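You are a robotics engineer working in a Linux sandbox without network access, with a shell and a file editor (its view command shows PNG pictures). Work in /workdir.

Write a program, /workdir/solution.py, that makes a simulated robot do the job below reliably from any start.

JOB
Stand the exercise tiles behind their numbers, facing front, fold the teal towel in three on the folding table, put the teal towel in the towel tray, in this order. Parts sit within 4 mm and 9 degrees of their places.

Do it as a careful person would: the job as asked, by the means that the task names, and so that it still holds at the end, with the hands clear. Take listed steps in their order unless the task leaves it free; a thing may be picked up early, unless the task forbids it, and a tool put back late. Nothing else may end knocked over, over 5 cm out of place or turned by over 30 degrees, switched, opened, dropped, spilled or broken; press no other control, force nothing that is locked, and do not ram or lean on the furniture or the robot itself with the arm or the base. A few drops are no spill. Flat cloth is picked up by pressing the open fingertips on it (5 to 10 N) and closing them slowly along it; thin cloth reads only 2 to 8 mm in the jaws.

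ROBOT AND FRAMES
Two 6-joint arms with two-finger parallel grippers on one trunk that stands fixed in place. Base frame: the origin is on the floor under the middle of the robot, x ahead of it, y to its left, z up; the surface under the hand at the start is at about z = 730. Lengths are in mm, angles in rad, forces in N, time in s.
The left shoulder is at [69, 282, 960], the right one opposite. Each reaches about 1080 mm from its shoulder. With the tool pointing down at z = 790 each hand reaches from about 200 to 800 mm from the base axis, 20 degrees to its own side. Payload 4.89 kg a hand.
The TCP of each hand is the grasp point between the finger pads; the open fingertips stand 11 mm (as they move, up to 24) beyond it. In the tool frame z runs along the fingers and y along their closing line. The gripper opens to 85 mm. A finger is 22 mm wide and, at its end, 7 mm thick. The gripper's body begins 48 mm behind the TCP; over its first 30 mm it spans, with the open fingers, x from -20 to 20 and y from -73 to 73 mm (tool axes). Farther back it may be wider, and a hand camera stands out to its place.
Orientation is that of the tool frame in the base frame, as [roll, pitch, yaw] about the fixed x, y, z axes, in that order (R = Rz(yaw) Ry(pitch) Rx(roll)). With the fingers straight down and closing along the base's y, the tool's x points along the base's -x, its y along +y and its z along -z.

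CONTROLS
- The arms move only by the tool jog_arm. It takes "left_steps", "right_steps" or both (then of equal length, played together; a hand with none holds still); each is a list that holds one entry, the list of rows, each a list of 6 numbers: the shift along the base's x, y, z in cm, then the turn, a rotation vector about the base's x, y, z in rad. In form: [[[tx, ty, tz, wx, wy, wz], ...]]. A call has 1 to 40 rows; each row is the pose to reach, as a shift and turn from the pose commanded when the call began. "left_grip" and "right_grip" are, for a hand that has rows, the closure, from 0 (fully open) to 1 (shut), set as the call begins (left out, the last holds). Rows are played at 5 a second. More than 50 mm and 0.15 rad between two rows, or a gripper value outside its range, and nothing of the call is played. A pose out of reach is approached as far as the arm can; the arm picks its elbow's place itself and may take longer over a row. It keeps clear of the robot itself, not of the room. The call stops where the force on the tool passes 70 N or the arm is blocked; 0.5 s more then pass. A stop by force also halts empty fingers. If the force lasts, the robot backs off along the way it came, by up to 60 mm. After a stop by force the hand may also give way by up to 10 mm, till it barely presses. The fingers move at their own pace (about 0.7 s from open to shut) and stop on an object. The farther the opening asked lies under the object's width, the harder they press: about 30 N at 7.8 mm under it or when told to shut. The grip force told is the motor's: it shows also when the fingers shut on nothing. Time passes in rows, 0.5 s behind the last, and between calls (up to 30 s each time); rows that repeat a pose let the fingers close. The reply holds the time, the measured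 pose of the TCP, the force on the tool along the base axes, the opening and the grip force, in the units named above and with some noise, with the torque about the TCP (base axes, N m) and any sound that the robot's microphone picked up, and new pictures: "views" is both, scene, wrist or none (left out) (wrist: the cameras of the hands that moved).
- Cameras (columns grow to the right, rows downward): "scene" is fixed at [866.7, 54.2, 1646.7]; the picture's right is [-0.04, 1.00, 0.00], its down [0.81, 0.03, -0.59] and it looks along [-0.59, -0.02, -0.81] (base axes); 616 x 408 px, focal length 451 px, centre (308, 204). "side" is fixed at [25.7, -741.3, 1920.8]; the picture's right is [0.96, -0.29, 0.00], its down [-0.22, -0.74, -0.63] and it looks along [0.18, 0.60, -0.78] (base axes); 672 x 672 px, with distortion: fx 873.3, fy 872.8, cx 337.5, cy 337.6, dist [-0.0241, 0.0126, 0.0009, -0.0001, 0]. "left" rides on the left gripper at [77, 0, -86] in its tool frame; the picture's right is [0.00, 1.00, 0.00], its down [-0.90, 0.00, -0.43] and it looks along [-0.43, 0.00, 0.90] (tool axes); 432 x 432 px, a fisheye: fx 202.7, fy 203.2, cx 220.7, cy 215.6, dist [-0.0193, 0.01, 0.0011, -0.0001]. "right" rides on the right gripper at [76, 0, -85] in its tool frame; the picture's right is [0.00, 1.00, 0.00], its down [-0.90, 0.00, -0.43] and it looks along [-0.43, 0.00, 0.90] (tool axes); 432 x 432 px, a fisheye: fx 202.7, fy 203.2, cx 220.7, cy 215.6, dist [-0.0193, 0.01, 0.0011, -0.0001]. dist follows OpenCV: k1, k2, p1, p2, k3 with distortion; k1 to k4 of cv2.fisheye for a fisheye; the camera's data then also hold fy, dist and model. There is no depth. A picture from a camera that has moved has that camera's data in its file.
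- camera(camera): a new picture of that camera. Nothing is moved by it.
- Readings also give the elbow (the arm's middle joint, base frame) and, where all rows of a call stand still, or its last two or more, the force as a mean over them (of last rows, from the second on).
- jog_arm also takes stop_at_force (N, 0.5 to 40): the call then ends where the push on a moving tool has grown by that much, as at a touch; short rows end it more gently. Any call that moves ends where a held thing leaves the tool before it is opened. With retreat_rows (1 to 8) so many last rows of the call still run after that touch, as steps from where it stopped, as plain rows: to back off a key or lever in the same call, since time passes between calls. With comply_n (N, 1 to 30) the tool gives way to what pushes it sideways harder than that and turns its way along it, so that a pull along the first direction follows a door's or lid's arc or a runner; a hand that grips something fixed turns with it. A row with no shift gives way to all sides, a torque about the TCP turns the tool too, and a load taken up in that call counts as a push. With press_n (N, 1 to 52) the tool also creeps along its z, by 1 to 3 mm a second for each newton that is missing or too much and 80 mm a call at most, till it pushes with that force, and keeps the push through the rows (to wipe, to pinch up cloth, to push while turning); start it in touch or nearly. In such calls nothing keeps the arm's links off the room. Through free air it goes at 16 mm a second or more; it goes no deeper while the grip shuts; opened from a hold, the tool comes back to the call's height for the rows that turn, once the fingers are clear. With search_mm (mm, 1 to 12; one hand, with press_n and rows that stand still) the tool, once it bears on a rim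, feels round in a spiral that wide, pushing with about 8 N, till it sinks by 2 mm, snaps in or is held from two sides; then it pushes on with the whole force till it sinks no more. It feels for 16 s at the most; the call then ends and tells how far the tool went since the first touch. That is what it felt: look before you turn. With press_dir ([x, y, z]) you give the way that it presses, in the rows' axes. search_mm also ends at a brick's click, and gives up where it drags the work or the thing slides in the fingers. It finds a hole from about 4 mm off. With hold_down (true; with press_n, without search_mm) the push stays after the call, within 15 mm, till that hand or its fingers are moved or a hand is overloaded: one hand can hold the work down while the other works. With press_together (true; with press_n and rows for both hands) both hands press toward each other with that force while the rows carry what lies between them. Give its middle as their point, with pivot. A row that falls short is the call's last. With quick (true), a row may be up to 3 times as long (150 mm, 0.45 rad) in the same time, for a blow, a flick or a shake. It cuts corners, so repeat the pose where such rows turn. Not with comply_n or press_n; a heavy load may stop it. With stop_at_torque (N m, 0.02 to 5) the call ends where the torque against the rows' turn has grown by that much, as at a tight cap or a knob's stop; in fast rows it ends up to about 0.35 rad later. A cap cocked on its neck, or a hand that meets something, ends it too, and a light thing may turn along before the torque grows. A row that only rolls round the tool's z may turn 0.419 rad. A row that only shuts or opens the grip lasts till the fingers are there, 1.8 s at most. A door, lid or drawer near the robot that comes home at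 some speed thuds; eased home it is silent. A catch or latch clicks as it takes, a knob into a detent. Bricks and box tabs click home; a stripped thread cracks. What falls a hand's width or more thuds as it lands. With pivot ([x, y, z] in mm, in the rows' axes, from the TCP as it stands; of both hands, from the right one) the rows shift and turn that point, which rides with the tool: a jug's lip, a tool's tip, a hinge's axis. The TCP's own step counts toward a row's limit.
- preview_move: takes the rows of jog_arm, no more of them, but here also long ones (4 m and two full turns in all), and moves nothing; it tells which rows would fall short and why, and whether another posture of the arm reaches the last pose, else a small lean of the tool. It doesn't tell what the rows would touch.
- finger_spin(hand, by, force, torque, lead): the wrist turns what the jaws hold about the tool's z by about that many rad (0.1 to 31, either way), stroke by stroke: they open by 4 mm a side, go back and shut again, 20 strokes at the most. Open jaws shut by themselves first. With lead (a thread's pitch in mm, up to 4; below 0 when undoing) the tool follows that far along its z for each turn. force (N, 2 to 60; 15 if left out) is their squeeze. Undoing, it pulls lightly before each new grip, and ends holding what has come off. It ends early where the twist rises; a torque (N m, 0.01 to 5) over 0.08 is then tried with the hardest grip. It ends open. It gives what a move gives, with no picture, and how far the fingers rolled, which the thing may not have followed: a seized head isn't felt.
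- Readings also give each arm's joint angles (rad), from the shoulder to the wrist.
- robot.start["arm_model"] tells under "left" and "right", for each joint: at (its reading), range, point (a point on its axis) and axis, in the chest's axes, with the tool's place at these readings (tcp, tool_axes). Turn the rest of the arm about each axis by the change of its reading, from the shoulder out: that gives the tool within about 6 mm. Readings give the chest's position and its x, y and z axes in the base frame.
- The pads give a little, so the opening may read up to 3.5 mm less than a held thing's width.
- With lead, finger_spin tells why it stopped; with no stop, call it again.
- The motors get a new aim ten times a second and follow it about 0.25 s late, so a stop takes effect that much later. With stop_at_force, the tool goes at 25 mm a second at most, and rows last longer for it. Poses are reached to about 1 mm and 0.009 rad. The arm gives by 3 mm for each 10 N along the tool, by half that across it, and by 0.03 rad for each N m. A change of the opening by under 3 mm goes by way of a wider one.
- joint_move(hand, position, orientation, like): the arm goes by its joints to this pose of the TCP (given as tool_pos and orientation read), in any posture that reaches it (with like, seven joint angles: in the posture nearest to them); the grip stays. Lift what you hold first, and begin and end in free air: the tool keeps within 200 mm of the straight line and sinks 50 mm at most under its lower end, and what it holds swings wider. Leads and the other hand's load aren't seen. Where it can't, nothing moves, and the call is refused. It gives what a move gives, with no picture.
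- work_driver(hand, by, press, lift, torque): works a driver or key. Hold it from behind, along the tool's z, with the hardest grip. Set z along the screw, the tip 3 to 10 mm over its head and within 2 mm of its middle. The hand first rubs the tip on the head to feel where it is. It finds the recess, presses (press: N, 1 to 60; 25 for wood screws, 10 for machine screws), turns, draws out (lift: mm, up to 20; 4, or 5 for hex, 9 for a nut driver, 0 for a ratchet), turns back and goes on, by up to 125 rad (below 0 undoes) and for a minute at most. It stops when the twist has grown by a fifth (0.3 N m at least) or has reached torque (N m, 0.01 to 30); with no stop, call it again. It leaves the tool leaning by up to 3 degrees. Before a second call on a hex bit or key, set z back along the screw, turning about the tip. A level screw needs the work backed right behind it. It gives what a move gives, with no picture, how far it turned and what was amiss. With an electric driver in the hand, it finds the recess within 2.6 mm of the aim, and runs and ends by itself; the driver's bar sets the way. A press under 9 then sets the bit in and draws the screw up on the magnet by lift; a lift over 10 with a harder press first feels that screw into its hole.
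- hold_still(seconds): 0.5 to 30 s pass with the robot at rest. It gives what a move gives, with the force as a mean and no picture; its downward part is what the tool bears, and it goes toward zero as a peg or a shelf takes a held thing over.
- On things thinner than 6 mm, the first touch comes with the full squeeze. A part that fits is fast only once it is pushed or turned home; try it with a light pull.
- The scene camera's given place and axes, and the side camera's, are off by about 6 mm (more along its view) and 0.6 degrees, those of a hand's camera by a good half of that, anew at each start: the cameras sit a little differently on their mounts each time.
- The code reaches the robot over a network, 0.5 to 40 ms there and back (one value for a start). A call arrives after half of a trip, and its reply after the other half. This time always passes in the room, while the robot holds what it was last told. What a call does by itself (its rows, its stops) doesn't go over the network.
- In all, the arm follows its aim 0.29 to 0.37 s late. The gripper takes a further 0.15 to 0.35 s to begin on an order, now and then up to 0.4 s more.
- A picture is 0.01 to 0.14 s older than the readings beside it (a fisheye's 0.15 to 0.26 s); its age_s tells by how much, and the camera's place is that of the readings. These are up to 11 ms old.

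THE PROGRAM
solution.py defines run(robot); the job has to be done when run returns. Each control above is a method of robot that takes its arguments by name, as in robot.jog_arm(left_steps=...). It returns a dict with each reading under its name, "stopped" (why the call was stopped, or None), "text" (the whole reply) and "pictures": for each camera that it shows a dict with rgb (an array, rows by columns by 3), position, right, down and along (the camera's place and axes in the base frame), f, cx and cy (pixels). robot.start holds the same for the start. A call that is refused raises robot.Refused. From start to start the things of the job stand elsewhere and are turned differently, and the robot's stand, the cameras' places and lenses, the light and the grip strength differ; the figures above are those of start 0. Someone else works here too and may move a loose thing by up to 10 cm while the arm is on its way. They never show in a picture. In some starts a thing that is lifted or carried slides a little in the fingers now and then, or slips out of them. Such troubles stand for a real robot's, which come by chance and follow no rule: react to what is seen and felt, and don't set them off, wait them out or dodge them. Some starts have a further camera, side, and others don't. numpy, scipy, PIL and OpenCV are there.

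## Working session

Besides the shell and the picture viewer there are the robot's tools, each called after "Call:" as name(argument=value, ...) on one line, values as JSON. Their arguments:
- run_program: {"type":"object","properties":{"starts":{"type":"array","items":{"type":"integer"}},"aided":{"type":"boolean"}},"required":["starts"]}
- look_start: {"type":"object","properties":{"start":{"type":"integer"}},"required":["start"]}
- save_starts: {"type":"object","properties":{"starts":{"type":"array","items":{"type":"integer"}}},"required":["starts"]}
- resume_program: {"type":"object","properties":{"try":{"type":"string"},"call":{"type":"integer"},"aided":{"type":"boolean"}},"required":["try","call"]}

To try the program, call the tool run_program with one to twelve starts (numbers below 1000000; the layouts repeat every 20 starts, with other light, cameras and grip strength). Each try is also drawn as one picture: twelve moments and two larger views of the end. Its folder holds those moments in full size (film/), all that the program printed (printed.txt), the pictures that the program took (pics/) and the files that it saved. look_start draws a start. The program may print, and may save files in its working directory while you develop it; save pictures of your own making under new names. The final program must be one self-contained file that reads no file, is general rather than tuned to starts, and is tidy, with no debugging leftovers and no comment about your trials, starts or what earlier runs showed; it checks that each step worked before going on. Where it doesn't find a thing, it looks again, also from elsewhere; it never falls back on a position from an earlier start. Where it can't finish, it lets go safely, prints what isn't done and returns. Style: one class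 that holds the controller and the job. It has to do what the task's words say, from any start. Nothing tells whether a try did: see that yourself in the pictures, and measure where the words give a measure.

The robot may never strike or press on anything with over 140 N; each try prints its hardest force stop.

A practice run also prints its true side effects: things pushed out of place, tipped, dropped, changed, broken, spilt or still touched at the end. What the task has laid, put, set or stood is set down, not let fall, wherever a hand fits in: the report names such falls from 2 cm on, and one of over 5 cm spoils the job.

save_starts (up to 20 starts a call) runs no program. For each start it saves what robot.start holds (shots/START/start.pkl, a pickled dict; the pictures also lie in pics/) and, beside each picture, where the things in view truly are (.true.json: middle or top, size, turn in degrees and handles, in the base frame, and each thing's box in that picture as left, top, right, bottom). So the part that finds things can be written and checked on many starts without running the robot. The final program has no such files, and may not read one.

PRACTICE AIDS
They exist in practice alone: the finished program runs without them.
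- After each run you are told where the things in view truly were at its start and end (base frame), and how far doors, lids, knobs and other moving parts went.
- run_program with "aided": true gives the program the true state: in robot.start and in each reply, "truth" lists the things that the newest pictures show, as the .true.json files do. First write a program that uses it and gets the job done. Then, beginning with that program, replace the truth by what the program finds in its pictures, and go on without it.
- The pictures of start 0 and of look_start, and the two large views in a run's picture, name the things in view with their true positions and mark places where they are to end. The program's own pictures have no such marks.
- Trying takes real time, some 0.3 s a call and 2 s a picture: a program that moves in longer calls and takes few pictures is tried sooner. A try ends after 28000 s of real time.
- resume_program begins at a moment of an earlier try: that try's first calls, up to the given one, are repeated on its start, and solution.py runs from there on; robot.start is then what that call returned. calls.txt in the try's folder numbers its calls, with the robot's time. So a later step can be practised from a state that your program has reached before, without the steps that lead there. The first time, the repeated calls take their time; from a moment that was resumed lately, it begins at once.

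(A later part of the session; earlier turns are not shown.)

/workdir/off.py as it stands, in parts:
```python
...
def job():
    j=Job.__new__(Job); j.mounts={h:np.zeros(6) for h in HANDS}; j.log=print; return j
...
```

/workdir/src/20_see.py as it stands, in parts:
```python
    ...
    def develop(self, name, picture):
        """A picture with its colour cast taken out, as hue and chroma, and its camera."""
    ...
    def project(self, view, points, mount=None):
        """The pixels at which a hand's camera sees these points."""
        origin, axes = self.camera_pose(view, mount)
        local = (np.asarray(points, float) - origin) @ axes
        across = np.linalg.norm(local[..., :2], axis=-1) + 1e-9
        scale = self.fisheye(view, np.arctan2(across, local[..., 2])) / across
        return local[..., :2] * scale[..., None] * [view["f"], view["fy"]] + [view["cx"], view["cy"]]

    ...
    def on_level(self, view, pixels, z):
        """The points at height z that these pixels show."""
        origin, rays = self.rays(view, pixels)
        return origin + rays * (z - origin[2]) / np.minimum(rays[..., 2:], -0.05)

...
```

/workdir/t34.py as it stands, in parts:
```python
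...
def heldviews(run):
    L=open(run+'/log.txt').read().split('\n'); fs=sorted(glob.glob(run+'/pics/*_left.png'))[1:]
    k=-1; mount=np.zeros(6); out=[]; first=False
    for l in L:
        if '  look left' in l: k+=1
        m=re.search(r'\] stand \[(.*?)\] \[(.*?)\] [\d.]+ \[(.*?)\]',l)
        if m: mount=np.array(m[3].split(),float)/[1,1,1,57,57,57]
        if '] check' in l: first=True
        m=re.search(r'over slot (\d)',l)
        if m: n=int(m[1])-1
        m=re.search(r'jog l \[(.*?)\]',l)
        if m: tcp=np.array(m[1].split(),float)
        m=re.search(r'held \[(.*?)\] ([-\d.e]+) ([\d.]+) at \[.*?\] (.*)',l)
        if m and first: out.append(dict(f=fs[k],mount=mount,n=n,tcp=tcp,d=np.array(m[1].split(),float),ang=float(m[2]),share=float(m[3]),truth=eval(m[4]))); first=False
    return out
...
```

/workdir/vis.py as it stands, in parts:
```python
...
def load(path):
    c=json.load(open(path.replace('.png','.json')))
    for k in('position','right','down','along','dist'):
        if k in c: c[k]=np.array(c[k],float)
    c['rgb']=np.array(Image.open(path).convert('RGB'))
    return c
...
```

```bash
cd /workdir; cmp solution.py keep/final_043.py && echo same; ls runs | tail -14; ls runs/043_start1023 runs/043_start1023/pics | head -80; cat off.py
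```

```text
same
041_start811
042_start769
043_start1001
043_start1023
043_start1045
043_start1068
043_start1090
043_start1112
043_start1133
043_start1155
043_start1176
043_start1198
043_start1219
043_start1234
runs/043_start1023:
calls.txt
film
film.png
pics
printed.txt
solution.py

runs/043_start1023/pics:
000_left.json
000_left.png
000_right.json
000_right.png
000_scene.json
000_scene.png
000_side.json
000_side.png
003_left.json
003_left.png
006_left.json
006_left.png
008_left.json
008_left.png
011_left.json
011_left.png
013_left.json
013_left.png
016_left.json
016_left.png
018_left.json
018_left.png
026_left.json
026_left.png
040_left.json
040_left.png
043_left.json
043_left.png
051_left.json
051_left.png
067_left.json
067_left.png
069_left.json
069_left.png
077_left.json
077_left.png
089_left.json
089_left.png
091_left.json
091_left.png
099_left.json
099_left.png
112_left.json
112_left.png
114_left.json
114_left.png
121_left.json
121_left.png
134_left.json
134_left.png
136_left.json
136_left.png
143_left.json
143_left.png
158_left.json
158_left.png
160_left.json
160_left.png
167_left.json
167_left.png
181_left.json
181_left.png
183_left.json
183_left.png
185_left.json
185_left.png
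187_left.json
187_left.png
189_left.json
189_left.png
195_left.json
import glob,json,re,numpy as np,cv2,time
from vis import load,save
exec(''.join(open(f).read() for f in sorted(glob.glob('/workdir/src/*.py'))))
def job():
    j=Job.__new__(Job); j.mounts={h:np.zeros(6) for h in HANDS}; j.log=print; return j
def views(j,run,cam,skip0=True):
    fs=sorted(glob.glob(f'{run}/pics/*_{cam}.png'))[1 if skip0 else 0:]
    return [j.develop(cam,load(f)) for f in fs]
def things(s):
    out={}
    for f in glob.glob(f'/workdir/shots/{s%20}/pics/*.true.json'):
        for t in json.load(open(f))['things']: out.setdefault(t['name'],{})[tuple(t.get('centre',t.get('top')))]=t
    return {k:list(v.values()) for k,v in out.items()}
np.set_printoptions(precision=2,suppress=True,linewidth=200)
```

View /workdir/runs/043_start1023/film.png

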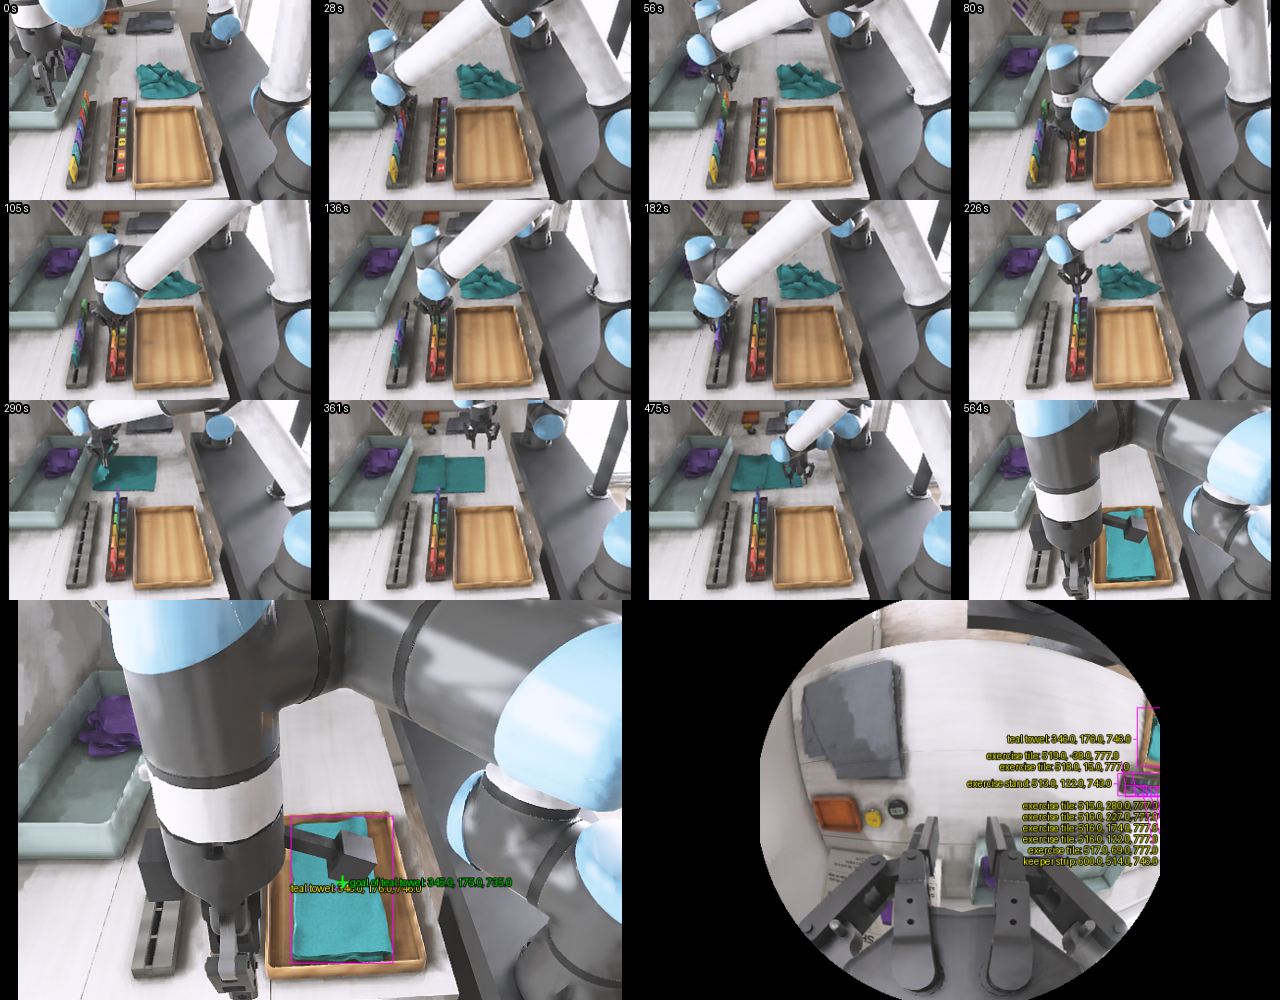

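```bash
cd /workdir; for d in runs/043_start*; do echo $d $(ls $d/pics/*.png | tail -6 | xargs -n1 basename); cat $d/printed.txt; done; ls runs/043_start1023/film; cat solution.py | sed -n 1,330p
```

```text
runs/043_start1001 257_left.png 272_left.png 274_left.png 276_left.png 278_left.png 280_left.png
The job is done.
runs/043_start1023 308_left.png 322_left.png 324_left.png 326_left.png 328_left.png 330_left.png
The job is done.
runs/043_start1045 261_left.png 276_left.png 278_left.png 280_left.png 282_left.png 284_left.png
The job is done.
runs/043_start1068 263_left.png 277_left.png 279_left.png 281_left.png 283_left.png 285_left.png
The job is done.
runs/043_start1090 258_left.png 272_left.png 274_left.png 276_left.png 279_left.png 281_left.png
The job is done.
runs/043_start1112 264_left.png 279_left.png 281_left.png 283_left.png 285_left.png 287_left.png
The job is done.
runs/043_start1133 266_left.png 281_left.png 283_left.png 285_left.png 287_left.png 289_left.png
The job is done.
runs/043_start1155 255_left.png 269_left.png 271_left.png 273_left.png 276_left.png 278_left.png
The job is done.
runs/043_start1176 266_left.png 280_left.png 282_left.png 284_left.png 286_left.png 288_left.png
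The job is done.
runs/043_start1198 261_left.png 276_left.png 278_left.png 280_left.png 282_left.png 284_left.png
The job is done.
runs/043_start1219 268_left.png 283_left.png 285_left.png 287_left.png 289_left.png 291_left.png
The job is done.
runs/043_start1234 263_left.png 277_left.png 279_left.png 281_left.png 283_left.png 286_left.png
The job is done.
00_0s.png
01_28s.png
02_56s.png
03_80s.png
04_105s.png
05_136s.png
06_182s.png
07_226s.png
08_290s.png
09_361s.png
10_475s.png
11_564s.png
"""Stand the exercise tiles behind their numbers, fold the towel in three, put it in its tray.

Lengths are in mm and forces in N, in the robot's base frame.
"""
import contextlib
import itertools
import re

import cv2
import numpy as np
from scipy.ndimage import gaussian_filter1d, map_coordinates, maximum_filter1d, minimum_filter1d, uniform_filter1d
from scipy.optimize import least_squares
from scipy.spatial.transform import Rotation

STEPS = {"tiles": "stand the tiles behind their numbers", "fold": "fold the towel in three",
         "tray": "put the towel in the tray"}
HANDS = ("left", "right")
SIDE = {"left": 1, "right": -1}
UP = np.array([0.0, 0.0, 1.0])
TABLE_Z = 730.0
CLEAR = TABLE_Z + 135  # a hand this high passes over all that stands on the table

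# Left arm: its base axis at shoulder height; the wrist's offsets back from the TCP, sideways and inward.
SHOULDER = np.array([60.0, 420.0, 960.0])
WRIST = (242.0, 133.0, 100.0)

# Gripper, in its tool frame.
CAMERA_AT = np.array([77.0, 0.0, -86.0])
FULL_OPENING = 85.0
TIP = 24.0

# Tiles and stand. Their frames: x along the row from 1 to 7, y to the back, z up.
COLOURS = (  # hue, its spread, least saturation, least chroma
    (3, 13, 0.38, 0.22), (26, 12, 0.42, 0.25), (56, 16, 0.3, 0.25), (122, 22, 0.26, 0.11),
    (182, 22, 0.28, 0.12), (221, 22, 0.28, 0.12), (267, 22, 0.28, 0.12))
TILE = np.array([45.0, 8.0, 74.0])
PITCH = 53.0
STAND_TOP = TABLE_Z + 26.0
SLOT_DEPTH = 16.0
LABEL = np.array([31.0, 20.0])
LABEL_AHEAD = 20.3
TILE_Z = STAND_TOP - SLOT_DEPTH + TILE[2] / 2

# Towel and tray.
TOWEL_HUE, WOOD_HUE = 182, 33
TEAL = 0.27  # the towel's least saturation
LENGTH, WIDTH = 450.0, 300.0
BITE, JAWS = 36.0, 46.0  # a pinch at an edge: the cloth that it takes in, and its opening
STACK_BITE, STACK_JAWS = 45.0, 56.0  # the same for three layers
SHORT_SPAN = WIDTH + 20  # hands that get farther apart hold more than a short edge
MARGIN = 14.0  # from a corner to the pinch
CLOTH_Z, STACK_Z = TABLE_Z + 4, TABLE_Z + 12  # the top of one layer, and of three
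HEAP, OPENED, ONE_FOLD, FOLDED = range(4)
FREE_DEPTH, FREE_WIDTH = 465.0, 690.0  # the clear part of the table, from its near edge and from the tray
TRAY, TRAY_RIM, TRAY_FLOOR = np.array([230.0, 340.0]), TABLE_Z + 30, TABLE_Z + 5
MAP_ORIGIN, MAP_CELL, MAP_SHAPE = np.array([60.0, -1000.0]), 2.0, (460, 850)


class Job:
    """The robot's controller and the job that it does."""

    class Failed(Exception):
        """A step cannot be finished."""

    class Blocked(Failed):
        """A move was stopped or fell short."""

    class Unseen(Failed):
        """A tile is nowhere to be seen upright."""

    class Missed(Exception):
        """A grasp did not come about; the hands may open where they are."""

    class Unreachable(Missed):
        """A grasp was not tried, as there is no room for it."""

    class Slipped(Exception):
        """What a hand held has left it."""

    def __init__(self, robot):
        self.robot = robot
        self.state = robot.start
        self.mounts = {hand: np.zeros(6) for hand in HANDS}
        self.stand = None
        self.tiles = {}
        self.tray = self.front = None
        self.side = np.inf
        self.misses = []
        self.done = set()

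    # ------------------------------------------------------------------ arms

    def place(self, hand):
        return np.array(self.state[hand + "_tool_pos"], float)

    def axes(self, hand):
        return Rotation.from_euler("xyz", self.state[hand + "_orientation"]).as_matrix()

    def force(self, hand):
        return np.array(self.state.get(hand + "_mean force", self.state[hand + "_force"]), float)

    def opening(self, hand):
        return self.state[hand + "_grip_width"]

    def holds(self, hand):
        """Whether the fingers stand shut on something; they are never left this narrow on nothing."""
        return 1.0 < self.opening(hand) < 21

    @staticmethod
    def unit(vector):
        vector = np.asarray(vector, float)
        return vector / np.linalg.norm(vector)

    @staticmethod
    def across(ahead):
        return np.array([-ahead[1], ahead[0]])

    @staticmethod
    def turn(axis, degrees):
        return Rotation.from_rotvec(np.asarray(axis, float) * np.radians(degrees)).as_matrix()

    @classmethod
    def down(cls, camera_side):
        """Tool axes with the fingers straight down and the camera on this side."""
        x = cls.unit([camera_side[0], camera_side[1], 0.0])
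        return np.stack([x, np.cross(-UP, x), -UP], axis=1)

    @staticmethod
    def bearing(vector):
        return np.degrees(np.arctan2(vector[1], vector[0]))

    @staticmethod
    def reach(hand, place):
        return np.asarray(place, float) - SHOULDER * [1, SIDE[hand], 1]

    @classmethod
    def heading(cls, hand, place, axes):
        """The camera's bearing, counted without a jump over the range in which the wrist can roll, and that roll."""
        wrist = cls.reach(hand, place) - axes[:, 2] * WRIST[0]
        arm = cls.bearing(wrist) + SIDE[hand] * np.degrees(np.arcsin(min(WRIST[1] / np.hypot(*wrist[:2]), 1)))
        roll = (cls.bearing(axes[:, 0]) - arm) % 360 - 180
        return arm + roll, roll

    @classmethod
    def lean(cls, hand, place, axes, about=None):
        """These axes, leant as little as it takes to bring the wrist into the arm's easy reach."""
        reach = cls.reach(hand, place)
        about = cls.unit(np.cross(UP, reach)) if about is None else about
        for degrees in sorted(range(-39, 40, 3), key=abs):
            leant = cls.turn(about, degrees) @ axes
            wrist = reach - leant[:, 2] * WRIST[0]
            out = wrist[0] ** 2 + wrist[1] ** 2 - WRIST[1] ** 2
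            if out > 130 ** 2 and 170 < np.hypot(np.sqrt(out) - WRIST[2], wrist[2]) < 780:
                return leant
        return axes

    @staticmethod
    def rows(poses, base):
        """Poses as rows from a base pose; their turns run on past half a turn without a jump."""
        rows, last = [], np.zeros(3)
        for place, axes in poses:
            turn = Rotation.from_matrix(axes @ base[1].T).as_rotvec()
            other_way = turn * (1 - 2 * np.pi / max(np.linalg.norm(turn), 1e-9))
            last = min(turn, other_way, key=lambda way: np.linalg.norm(way - last))
            rows.append(np.r_[(place - base[0]) / 10, last].tolist())
        return [rows]

    def jog(self, steps, opening=None, **options):
        """One call of jog_arm; the opening is one for all its hands, or one for each."""
        for hand, rows in steps.items():
            options[hand + "_steps"] = rows
            width = opening.get(hand) if isinstance(opening, dict) else opening
            if width is not None:
                options[hand + "_grip"] = float(np.clip(1 - width / FULL_OPENING, 0, 1))
        self.state = self.robot.jog_arm(**options)
        return self.state["stopped"]

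    def interpolate(self, paths, step):
        """Each hand's poses, from where it is through its list of (place, axes or None), in rows of step mm."""
        poses = {hand: [(self.place(hand), self.axes(hand))] for hand in paths}
        for goals in zip(*paths.values()):
            legs = {}
            for hand, (place, axes) in zip(paths, goals):
                start, held = poses[hand][-1]
                axes = held if axes is None else axes
                spin = self.heading(hand, place, axes)[0] - self.heading(hand, start, held)[0]
                tilt = Rotation.from_matrix(axes @ (self.turn(UP, spin) @ held).T).as_rotvec()
                legs[hand] = (start, held, np.asarray(place, float) - start, spin, tilt)
            count = int(np.ceil(max(max(np.linalg.norm(shift) / step, 1,
                                        (np.radians(abs(spin)) + np.linalg.norm(tilt)) / 0.14)
                                    for _, _, shift, spin, tilt in legs.values())))
            for hand, (start, held, shift, spin, tilt) in legs.items():
                poses[hand] += [(start + shift * t,
                                 Rotation.from_rotvec(tilt * t).as_matrix() @ self.turn(UP, spin * t) @ held)
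                                for t in np.arange(1, count + 1) / count]
        return poses

    def travel(self, paths, step=40.0, rest=2, exact=True, **options):
        """Take the hands together through their lists of (place, axes or None), step mm a row.

        Returns why the move was stopped, or None.
        """
        poses = self.interpolate(paths, step)
        for hand in paths:
            poses[hand] += poses[hand][-1:] * rest
        for first in range(1, max(map(len, poses.values())), 40):
            stopped = self.jog({hand: self.rows(poses[hand][first:first + 40], poses[hand][first - 1])
                                for hand in paths}, **options)
            if stopped:
                if "stop_at_force" in options and "as much as was asked" in stopped:
                    return stopped
                raise (self.Slipped if "left the tool" in stopped else self.Blocked)(stopped)
        for hand in paths:
            if exact and np.linalg.norm(self.place(hand) - poses[hand][-1][0]) > 10:
                raise self.Blocked(f"the {hand} hand does not reach {poses[hand][-1][0].round()}")
        return None

    def move(self, hand, place, axes=None, **options):
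        return self.travel({hand: [(place, axes)]}, **options)

    def settle(self, hand, place, axes, within=0.6):
        """Move, and correct what the joints leave over."""
        self.move(hand, place, axes)
        for _ in range(4):
            if np.linalg.norm((self.place(hand) - place)[:2]) < within:
                break
            self.move(hand, place, axes, rest=1)

    def fly(self, hand, place, axes, clear, **options):
        """Go to a pose by way of a height at which the hand clears what stands on the table."""
        here, place = self.place(hand), np.asarray(place, float)
        path = [([*here[:2], clear], None)] if here[2] < clear - 3 else []
        if place[2] < clear - 3:
            path.append(([*place[:2], clear], axes))
        self.travel({hand: path + [(place, axes)]}, **options)

    def park(self, hand):
        """Take a hand up and over to its own side, out of the other's way."""
        self.fly(hand, [450, 540 if hand == "left" else -560, 1060], self.down([-1, 0]), 1000, rest=0, exact=False)

    def stay(self, hands, rows=3, **options):
        return self.jog({hand: [[[0.0] * 6] * rows] for hand in hands}, **options)

    def touch(self, hand, place, axes=None, force=4.0, step=5.0, **options):
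        """Go gently toward a place; True if the hand met something on the way."""
        return bool(self.move(hand, place, axes, step=step, rest=1, stop_at_force=force, **options))

    def reaches(self, paths):
        """Whether the arms get to the ends of these lists of poses."""
        poses = self.interpolate(paths, 120)
        steps = {hand + "_steps": self.rows(poses[hand][:0:-3][::-1], poses[hand][0]) for hand in paths}
        text = self.robot.preview_move(**steps)["text"]
        last = max(len(rows[0]) for rows in steps.values())
        return not re.search(rf"fall short: row [\d, ]*\b{last} \(", text)

    def look(self, hand):
        reply = self.robot.camera(camera=hand)
        return self.develop(hand, reply["pictures"][hand])

    def look_from(self, hand, eye, axes, clear=CLEAR):
        """A picture with the hand's camera at this place."""
        place = np.asarray(eye, float) - axes @ CAMERA_AT
        if self.holds(hand):
            clear = max(clear, CLEAR + TILE[2] - TIP)
            place[2] = max(place[2], clear)
        self.fly(hand, place, self.lean(hand, place, axes), clear, rest=3, exact=False)
        return self.look(hand)

    # ------------------------------------------------------------------ pictures

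    def develop(self, name, picture):
        """A picture with its colour cast taken out, as hue and chroma, and its camera."""
        rgb = picture["rgb"].astype(np.float32)
        lit = (rgb.max(-1) > 90) & (rgb.max(-1) < 250)
        for tint in (0.5, 0.25, 0.12):
            grey = rgb[lit & (np.ptp(rgb, axis=-1) < tint * rgb.max(-1))]
            if len(grey) > 500:
                rgb /= np.median(grey / grey.mean(-1, keepdims=True), axis=0)
        hue, saturation, value = cv2.split(cv2.cvtColor(rgb / 255, cv2.COLOR_RGB2HSV))
        glare = np.clip((picture["rgb"][..., 0] - 225.0) / 30, 0, 1)  # orange looks yellow where red is cut off
        hue -= glare * np.interp(hue, [24, 43, 51], [0, 13, 0])
        axes = np.stack([picture["right"], picture["down"], picture["along"]], axis=1)
        return dict(picture, name=name, hue=hue, saturation=saturation, value=value,
                    chroma=saturation * value, axes=Rotation.from_matrix(axes).as_matrix())

    def camera_pose(self, view, mount=None):
        mount = self.mounts[view["name"]] if mount is None else mount
        return (view["position"] + view["axes"] @ mount[:3],
                view["axes"] @ Rotation.from_rotvec(mount[3:]).as_matrix())

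    @staticmethod
    def fisheye(view, angle):
        return angle * np.polyval(np.r_[view["dist"][::-1], 1.0], angle * angle)

    def project(self, view, points, mount=None):
        """The pixels at which a hand's camera sees these points."""
        origin, axes = self.camera_pose(view, mount)
        local = (np.asarray(points, float) - origin) @ axes
        across = np.linalg.norm(local[..., :2], axis=-1) + 1e-9
        scale = self.fisheye(view, np.arctan2(across, local[..., 2])) / across
        return local[..., :2] * scale[..., None] * [view["f"], view["fy"]] + [view["cx"], view["cy"]]

    def rays(self, view, pixels):
        """The camera's place, and the directions in which it sees these pixels."""
        origin, axes = self.camera_pose(view)
        flat = (np.asarray(pixels, float) - [view["cx"], view["cy"]]) / [view["f"], view["fy"]]
        radius = np.linalg.norm(flat, axis=-1, keepdims=True) + 1e-9
        angles = np.linspace(0, 1.6, 400)
        angle = np.interp(radius, self.fisheye(view, angles), angles)
        return origin, np.concatenate([flat / radius * np.sin(angle), np.cos(angle)], -1) @ axes.T

    def on_level(self, view, pixels, z):
        """The points at height z that these pixels show."""
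        origin, rays = self.rays(view, pixels)
        return origin + rays * (z - origin[2]) / np.minimum(rays[..., 2:], -0.05)

    @staticmethod
    def sample(image, pixels):
        return map_coordinates(image, [pixels[..., 1], pixels[..., 0]], order=1)

    @staticmethod
    def near_hue(view, hue, spread):
        return np.exp(-(((view["hue"] - hue + 180) % 360 - 180) / spread) ** 4)

    def colour(self, view, number):
        """How strongly each pixel has the colour of this tile (0 for tile 1)."""
        if number not in view:
            view[number] = view["chroma"] * self.near_hue(view, *COLOURS[number][:2])
        return view[number]
```

```bash
cd /workdir; cat > endview.py <<'E'
import sys
from off import *
j=job()
run=sys.argv[1]
A=[];B=[]
for d in sorted(glob.glob(f'runs/{run}_start*')):
    fs=sorted(glob.glob(d+'/pics/*_left.png'))
    v=j.develop('left',load(fs[-3]))
    c=j.on_level(v,np.array([v['cx'],v['cy']]),745.)
    xs=np.arange(540,180,-1.2); ys=np.arange(440,-40,-1.2)
    g=np.stack(np.meshgrid(xs,ys,indexing='ij')+[np.full((len(xs),len(ys)),745.)],-1) if isinstance(np.meshgrid(xs,ys),list) else np.stack(list(np.meshgrid(xs,ys,indexing='ij'))+[np.full((len(xs),len(ys)),745.)],-1)
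    p=j.project(v,g).astype(np.float32)
    im=cv2.remap(v['rgb'],p[...,0],p[...,1],cv2.INTER_CUBIC)
    cv2.putText(im,d.split('start')[1],(5,20),0,0.7,(255,0,0),2)
    A.append(im)
    v=load(fs[-1]); im=v['rgb'].copy(); cv2.putText(im,d.split('start')[1],(5,20),0,0.7,(255,0,0),2)
    B.append(im)
def grid(L,n):
    while len(L)%n: L.append(np.zeros_like(L[0]))
    return np.vstack([np.hstack(L[i:i+n]) for i in range(0,len(L),n)])
cv2.imwrite('/tmp/endA.png',grid(A,4)[...,::-1]); cv2.imwrite('/tmp/endB.png',grid(B,4)[...,::-1])
E
python3 endview.py 043
```

```text
(no output)
```

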